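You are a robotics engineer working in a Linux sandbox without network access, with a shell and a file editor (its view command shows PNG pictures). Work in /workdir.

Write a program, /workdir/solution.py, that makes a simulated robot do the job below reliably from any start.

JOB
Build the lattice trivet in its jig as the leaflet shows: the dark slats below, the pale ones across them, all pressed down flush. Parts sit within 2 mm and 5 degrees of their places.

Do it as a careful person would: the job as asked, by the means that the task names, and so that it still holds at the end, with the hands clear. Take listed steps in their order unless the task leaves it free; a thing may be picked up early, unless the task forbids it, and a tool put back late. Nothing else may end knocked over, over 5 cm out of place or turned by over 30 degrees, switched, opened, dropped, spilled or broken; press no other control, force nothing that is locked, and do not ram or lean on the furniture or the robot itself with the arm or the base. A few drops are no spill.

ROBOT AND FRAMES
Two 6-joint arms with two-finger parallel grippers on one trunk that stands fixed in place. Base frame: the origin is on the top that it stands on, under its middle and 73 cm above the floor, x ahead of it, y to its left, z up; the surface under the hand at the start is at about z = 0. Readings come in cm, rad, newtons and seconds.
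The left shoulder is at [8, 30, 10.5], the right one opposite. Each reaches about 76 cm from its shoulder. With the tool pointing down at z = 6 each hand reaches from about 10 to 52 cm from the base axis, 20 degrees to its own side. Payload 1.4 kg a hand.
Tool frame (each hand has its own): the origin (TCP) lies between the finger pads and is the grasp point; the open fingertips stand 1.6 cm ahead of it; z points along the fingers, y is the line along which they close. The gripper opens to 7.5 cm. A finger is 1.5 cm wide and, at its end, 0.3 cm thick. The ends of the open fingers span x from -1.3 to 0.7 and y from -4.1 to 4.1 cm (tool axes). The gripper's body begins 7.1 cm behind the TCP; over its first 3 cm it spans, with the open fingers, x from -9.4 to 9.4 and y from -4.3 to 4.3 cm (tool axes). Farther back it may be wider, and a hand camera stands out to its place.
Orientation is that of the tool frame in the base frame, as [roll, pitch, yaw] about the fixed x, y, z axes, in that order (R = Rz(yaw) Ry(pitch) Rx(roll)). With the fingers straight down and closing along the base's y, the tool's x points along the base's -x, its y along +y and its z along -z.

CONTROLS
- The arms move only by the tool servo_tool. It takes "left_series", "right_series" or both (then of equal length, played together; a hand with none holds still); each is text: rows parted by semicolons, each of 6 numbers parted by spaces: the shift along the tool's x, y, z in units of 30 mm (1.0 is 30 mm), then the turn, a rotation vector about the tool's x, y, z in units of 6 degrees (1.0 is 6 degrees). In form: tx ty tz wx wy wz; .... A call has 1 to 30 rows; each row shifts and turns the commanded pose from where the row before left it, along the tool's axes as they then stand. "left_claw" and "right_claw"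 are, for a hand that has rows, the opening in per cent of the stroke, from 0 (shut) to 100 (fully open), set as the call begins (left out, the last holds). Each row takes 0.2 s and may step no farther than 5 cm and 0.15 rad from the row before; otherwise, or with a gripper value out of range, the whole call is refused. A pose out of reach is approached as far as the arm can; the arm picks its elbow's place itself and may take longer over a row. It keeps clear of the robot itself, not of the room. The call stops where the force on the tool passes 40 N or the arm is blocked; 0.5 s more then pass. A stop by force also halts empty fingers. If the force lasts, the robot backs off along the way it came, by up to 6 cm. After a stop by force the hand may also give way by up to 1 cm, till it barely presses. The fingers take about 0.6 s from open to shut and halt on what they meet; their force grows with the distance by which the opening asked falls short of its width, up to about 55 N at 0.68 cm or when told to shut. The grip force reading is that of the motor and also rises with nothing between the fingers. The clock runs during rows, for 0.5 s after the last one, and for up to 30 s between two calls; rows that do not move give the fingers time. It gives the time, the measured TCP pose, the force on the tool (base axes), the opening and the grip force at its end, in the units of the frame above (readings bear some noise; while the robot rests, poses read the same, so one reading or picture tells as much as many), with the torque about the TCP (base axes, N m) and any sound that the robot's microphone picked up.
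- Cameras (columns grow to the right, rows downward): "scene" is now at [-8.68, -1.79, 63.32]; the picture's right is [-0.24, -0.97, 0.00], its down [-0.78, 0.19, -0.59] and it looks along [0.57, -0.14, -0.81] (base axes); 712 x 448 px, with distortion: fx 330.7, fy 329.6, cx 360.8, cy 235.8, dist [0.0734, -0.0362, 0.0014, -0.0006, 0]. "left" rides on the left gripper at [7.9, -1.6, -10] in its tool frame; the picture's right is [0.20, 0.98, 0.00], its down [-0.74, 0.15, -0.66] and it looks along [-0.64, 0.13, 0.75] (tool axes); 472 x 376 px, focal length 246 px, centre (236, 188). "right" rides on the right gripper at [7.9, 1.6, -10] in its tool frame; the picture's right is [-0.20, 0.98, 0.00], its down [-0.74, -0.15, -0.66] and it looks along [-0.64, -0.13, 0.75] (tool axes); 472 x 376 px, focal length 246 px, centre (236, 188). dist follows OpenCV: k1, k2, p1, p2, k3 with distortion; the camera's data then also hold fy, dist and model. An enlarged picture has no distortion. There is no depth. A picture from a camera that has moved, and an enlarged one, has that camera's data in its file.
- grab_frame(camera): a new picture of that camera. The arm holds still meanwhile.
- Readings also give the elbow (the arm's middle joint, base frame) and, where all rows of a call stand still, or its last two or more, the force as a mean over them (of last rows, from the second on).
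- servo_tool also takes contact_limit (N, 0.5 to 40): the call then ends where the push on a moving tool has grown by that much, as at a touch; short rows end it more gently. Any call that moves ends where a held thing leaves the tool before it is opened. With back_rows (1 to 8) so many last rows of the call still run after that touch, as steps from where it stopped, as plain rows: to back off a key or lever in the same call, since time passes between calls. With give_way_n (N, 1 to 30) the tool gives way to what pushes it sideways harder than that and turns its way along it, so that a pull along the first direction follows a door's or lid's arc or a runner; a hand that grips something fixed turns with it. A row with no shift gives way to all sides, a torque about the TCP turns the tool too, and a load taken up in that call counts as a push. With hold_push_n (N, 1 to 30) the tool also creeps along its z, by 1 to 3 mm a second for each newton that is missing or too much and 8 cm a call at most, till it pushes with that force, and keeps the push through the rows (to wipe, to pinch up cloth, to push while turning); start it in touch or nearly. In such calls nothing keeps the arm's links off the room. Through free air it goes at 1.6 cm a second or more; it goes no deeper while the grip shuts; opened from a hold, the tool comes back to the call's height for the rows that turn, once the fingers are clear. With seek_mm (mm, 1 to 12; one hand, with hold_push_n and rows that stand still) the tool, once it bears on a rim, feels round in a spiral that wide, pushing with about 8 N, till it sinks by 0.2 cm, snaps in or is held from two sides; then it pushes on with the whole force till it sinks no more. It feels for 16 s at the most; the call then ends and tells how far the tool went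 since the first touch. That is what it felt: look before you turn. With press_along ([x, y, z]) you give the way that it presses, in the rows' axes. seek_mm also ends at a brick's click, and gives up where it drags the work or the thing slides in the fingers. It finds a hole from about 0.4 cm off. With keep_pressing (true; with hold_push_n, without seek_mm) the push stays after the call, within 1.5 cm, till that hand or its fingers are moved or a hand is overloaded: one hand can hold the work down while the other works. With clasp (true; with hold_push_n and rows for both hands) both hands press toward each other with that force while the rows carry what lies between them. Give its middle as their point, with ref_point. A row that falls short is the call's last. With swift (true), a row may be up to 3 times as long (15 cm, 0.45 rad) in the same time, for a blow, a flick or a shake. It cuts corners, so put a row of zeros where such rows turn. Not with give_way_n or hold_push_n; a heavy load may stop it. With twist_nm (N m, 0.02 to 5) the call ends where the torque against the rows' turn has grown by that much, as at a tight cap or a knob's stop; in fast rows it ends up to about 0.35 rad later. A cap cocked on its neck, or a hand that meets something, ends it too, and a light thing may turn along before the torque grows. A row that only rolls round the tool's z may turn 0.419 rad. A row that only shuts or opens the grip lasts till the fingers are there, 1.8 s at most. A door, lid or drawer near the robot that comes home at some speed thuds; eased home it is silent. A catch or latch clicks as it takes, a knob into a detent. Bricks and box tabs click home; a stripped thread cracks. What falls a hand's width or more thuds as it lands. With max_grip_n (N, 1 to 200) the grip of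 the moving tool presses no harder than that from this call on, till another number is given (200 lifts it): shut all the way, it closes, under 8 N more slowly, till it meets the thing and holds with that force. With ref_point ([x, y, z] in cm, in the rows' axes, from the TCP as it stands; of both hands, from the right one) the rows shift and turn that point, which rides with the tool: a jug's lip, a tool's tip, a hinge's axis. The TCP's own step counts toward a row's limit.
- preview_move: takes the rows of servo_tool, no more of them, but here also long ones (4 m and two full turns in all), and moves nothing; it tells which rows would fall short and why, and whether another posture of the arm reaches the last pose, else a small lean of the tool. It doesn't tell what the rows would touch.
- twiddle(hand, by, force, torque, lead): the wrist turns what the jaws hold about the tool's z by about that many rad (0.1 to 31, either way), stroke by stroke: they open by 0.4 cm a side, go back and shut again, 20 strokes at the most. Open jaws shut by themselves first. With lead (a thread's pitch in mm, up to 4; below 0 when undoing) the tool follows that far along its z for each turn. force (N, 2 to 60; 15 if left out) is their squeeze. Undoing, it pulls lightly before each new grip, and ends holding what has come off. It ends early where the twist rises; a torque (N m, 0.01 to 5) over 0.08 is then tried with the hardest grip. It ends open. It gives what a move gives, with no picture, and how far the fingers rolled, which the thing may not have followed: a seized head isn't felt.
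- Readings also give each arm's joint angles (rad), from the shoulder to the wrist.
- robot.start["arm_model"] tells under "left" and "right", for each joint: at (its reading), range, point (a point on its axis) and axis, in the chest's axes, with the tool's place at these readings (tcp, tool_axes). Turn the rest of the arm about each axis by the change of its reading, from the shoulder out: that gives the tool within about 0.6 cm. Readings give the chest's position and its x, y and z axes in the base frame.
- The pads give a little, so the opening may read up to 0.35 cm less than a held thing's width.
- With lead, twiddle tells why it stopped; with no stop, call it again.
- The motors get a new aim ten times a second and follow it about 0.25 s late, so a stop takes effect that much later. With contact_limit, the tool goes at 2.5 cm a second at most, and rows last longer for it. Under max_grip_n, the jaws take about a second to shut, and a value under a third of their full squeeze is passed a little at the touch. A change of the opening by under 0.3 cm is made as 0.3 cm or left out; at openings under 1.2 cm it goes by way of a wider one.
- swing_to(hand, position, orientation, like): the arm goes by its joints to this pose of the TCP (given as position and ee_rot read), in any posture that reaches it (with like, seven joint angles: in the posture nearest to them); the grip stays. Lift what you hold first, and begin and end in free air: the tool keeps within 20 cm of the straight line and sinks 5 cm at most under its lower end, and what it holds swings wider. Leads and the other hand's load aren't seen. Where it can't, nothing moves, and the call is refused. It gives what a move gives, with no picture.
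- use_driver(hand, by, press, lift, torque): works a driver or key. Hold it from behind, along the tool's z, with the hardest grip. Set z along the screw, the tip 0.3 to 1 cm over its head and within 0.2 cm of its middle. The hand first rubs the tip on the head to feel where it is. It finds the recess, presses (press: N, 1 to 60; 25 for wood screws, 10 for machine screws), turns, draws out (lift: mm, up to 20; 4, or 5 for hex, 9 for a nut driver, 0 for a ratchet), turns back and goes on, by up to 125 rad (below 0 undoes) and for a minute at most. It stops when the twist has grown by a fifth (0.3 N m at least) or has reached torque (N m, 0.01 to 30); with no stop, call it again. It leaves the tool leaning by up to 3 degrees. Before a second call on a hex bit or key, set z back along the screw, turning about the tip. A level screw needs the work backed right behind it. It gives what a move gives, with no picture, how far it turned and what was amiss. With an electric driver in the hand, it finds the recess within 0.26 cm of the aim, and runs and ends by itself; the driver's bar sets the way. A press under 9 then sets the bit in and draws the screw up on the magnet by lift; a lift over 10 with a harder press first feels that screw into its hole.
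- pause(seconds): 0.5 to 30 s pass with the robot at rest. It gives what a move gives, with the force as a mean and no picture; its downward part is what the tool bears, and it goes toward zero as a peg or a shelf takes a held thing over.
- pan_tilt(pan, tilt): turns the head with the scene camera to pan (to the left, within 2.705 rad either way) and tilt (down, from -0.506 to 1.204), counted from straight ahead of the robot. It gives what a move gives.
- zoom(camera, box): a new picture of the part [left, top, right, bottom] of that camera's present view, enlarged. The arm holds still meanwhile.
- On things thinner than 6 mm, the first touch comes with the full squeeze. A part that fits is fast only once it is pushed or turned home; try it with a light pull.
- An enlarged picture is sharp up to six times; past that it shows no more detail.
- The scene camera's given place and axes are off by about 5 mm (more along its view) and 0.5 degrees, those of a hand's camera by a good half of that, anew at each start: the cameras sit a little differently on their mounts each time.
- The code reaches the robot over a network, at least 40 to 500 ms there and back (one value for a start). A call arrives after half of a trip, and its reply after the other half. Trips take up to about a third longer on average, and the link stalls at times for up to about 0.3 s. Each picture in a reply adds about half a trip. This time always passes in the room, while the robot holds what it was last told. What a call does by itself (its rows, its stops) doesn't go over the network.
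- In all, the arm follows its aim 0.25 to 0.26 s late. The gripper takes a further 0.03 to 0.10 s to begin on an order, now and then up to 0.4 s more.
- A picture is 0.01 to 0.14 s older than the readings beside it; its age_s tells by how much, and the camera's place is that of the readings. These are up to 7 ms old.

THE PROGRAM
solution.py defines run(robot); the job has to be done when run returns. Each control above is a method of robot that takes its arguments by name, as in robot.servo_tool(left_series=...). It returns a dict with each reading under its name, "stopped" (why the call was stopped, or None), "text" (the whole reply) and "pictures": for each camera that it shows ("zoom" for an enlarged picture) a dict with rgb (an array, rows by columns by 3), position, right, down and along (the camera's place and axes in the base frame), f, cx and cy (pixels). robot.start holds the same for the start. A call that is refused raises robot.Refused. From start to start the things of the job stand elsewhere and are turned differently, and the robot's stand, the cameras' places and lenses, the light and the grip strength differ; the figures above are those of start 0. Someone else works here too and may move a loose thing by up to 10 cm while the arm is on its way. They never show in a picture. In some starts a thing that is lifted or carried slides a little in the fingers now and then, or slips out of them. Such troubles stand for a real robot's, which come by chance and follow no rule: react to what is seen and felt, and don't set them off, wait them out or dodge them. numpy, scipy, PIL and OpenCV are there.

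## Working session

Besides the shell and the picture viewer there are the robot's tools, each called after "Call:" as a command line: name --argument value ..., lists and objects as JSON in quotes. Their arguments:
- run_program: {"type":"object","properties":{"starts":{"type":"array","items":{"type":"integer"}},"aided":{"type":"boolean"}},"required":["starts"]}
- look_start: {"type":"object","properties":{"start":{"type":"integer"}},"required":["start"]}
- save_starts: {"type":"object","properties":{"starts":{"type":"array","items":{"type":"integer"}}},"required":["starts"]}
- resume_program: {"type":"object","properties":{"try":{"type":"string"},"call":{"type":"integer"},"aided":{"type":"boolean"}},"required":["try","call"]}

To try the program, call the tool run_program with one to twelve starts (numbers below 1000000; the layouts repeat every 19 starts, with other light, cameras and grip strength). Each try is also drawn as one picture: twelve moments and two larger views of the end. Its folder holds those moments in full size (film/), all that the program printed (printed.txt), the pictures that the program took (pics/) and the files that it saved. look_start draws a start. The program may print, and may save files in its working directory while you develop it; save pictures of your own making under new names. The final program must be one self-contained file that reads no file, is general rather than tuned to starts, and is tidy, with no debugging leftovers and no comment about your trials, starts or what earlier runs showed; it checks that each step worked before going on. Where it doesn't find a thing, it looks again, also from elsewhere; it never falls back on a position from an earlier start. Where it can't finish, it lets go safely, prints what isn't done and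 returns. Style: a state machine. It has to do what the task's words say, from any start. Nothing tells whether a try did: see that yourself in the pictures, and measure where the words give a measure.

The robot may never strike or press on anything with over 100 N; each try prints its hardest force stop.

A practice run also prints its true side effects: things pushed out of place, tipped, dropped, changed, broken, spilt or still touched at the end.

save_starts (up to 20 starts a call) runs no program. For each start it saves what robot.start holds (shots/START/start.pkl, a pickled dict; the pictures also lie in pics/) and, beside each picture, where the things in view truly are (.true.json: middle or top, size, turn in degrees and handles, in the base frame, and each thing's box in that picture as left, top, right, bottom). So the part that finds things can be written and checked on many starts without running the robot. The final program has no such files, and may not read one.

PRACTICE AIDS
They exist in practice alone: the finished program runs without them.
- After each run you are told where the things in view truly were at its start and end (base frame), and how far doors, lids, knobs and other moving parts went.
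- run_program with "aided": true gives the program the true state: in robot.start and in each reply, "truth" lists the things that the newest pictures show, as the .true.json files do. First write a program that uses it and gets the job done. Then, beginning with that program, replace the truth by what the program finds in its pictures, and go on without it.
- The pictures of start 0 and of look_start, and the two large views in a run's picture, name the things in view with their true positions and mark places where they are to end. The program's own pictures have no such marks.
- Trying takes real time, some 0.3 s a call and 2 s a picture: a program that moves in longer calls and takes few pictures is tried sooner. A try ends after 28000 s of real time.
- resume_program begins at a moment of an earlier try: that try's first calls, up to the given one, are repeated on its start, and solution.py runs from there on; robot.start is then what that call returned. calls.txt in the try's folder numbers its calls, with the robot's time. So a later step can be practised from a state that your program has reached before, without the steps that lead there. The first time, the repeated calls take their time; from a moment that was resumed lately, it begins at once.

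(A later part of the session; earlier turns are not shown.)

```bash
cd /workdir; cmp solution.py runs/035_start243/solution.py && echo "identical to the tested file"; grep -n -i -E "dbg|debug|truth|pickle|open\(|#D|todo|trial|start [0-9]|earlier run" solution.py; grep -n "^import\|^from\|print(" solution.py; python -m pyflakes solution.py 2>&1 | head; tail -5 solution.py
```

```text
identical to the tested file
735:    """Whether a slat sits flush. One that seems to lie too deep is in truth shifted toward the camera."""
7:import contextlib
8:import itertools
9:from collections import namedtuple
11:import cv2
12:import numpy as np
13:from scipy.optimize import least_squares
14:from scipy.spatial.transform import Rotation
1378:        print('Not done, still to be set: ' + ', '.join(missing) if missing else 'The trivet is built.')
1381:        print('Setback: %s.' % what)
python3.13: No module named pyflakes
                self.park(arm)


def run(robot):
    Job(robot).run()
```

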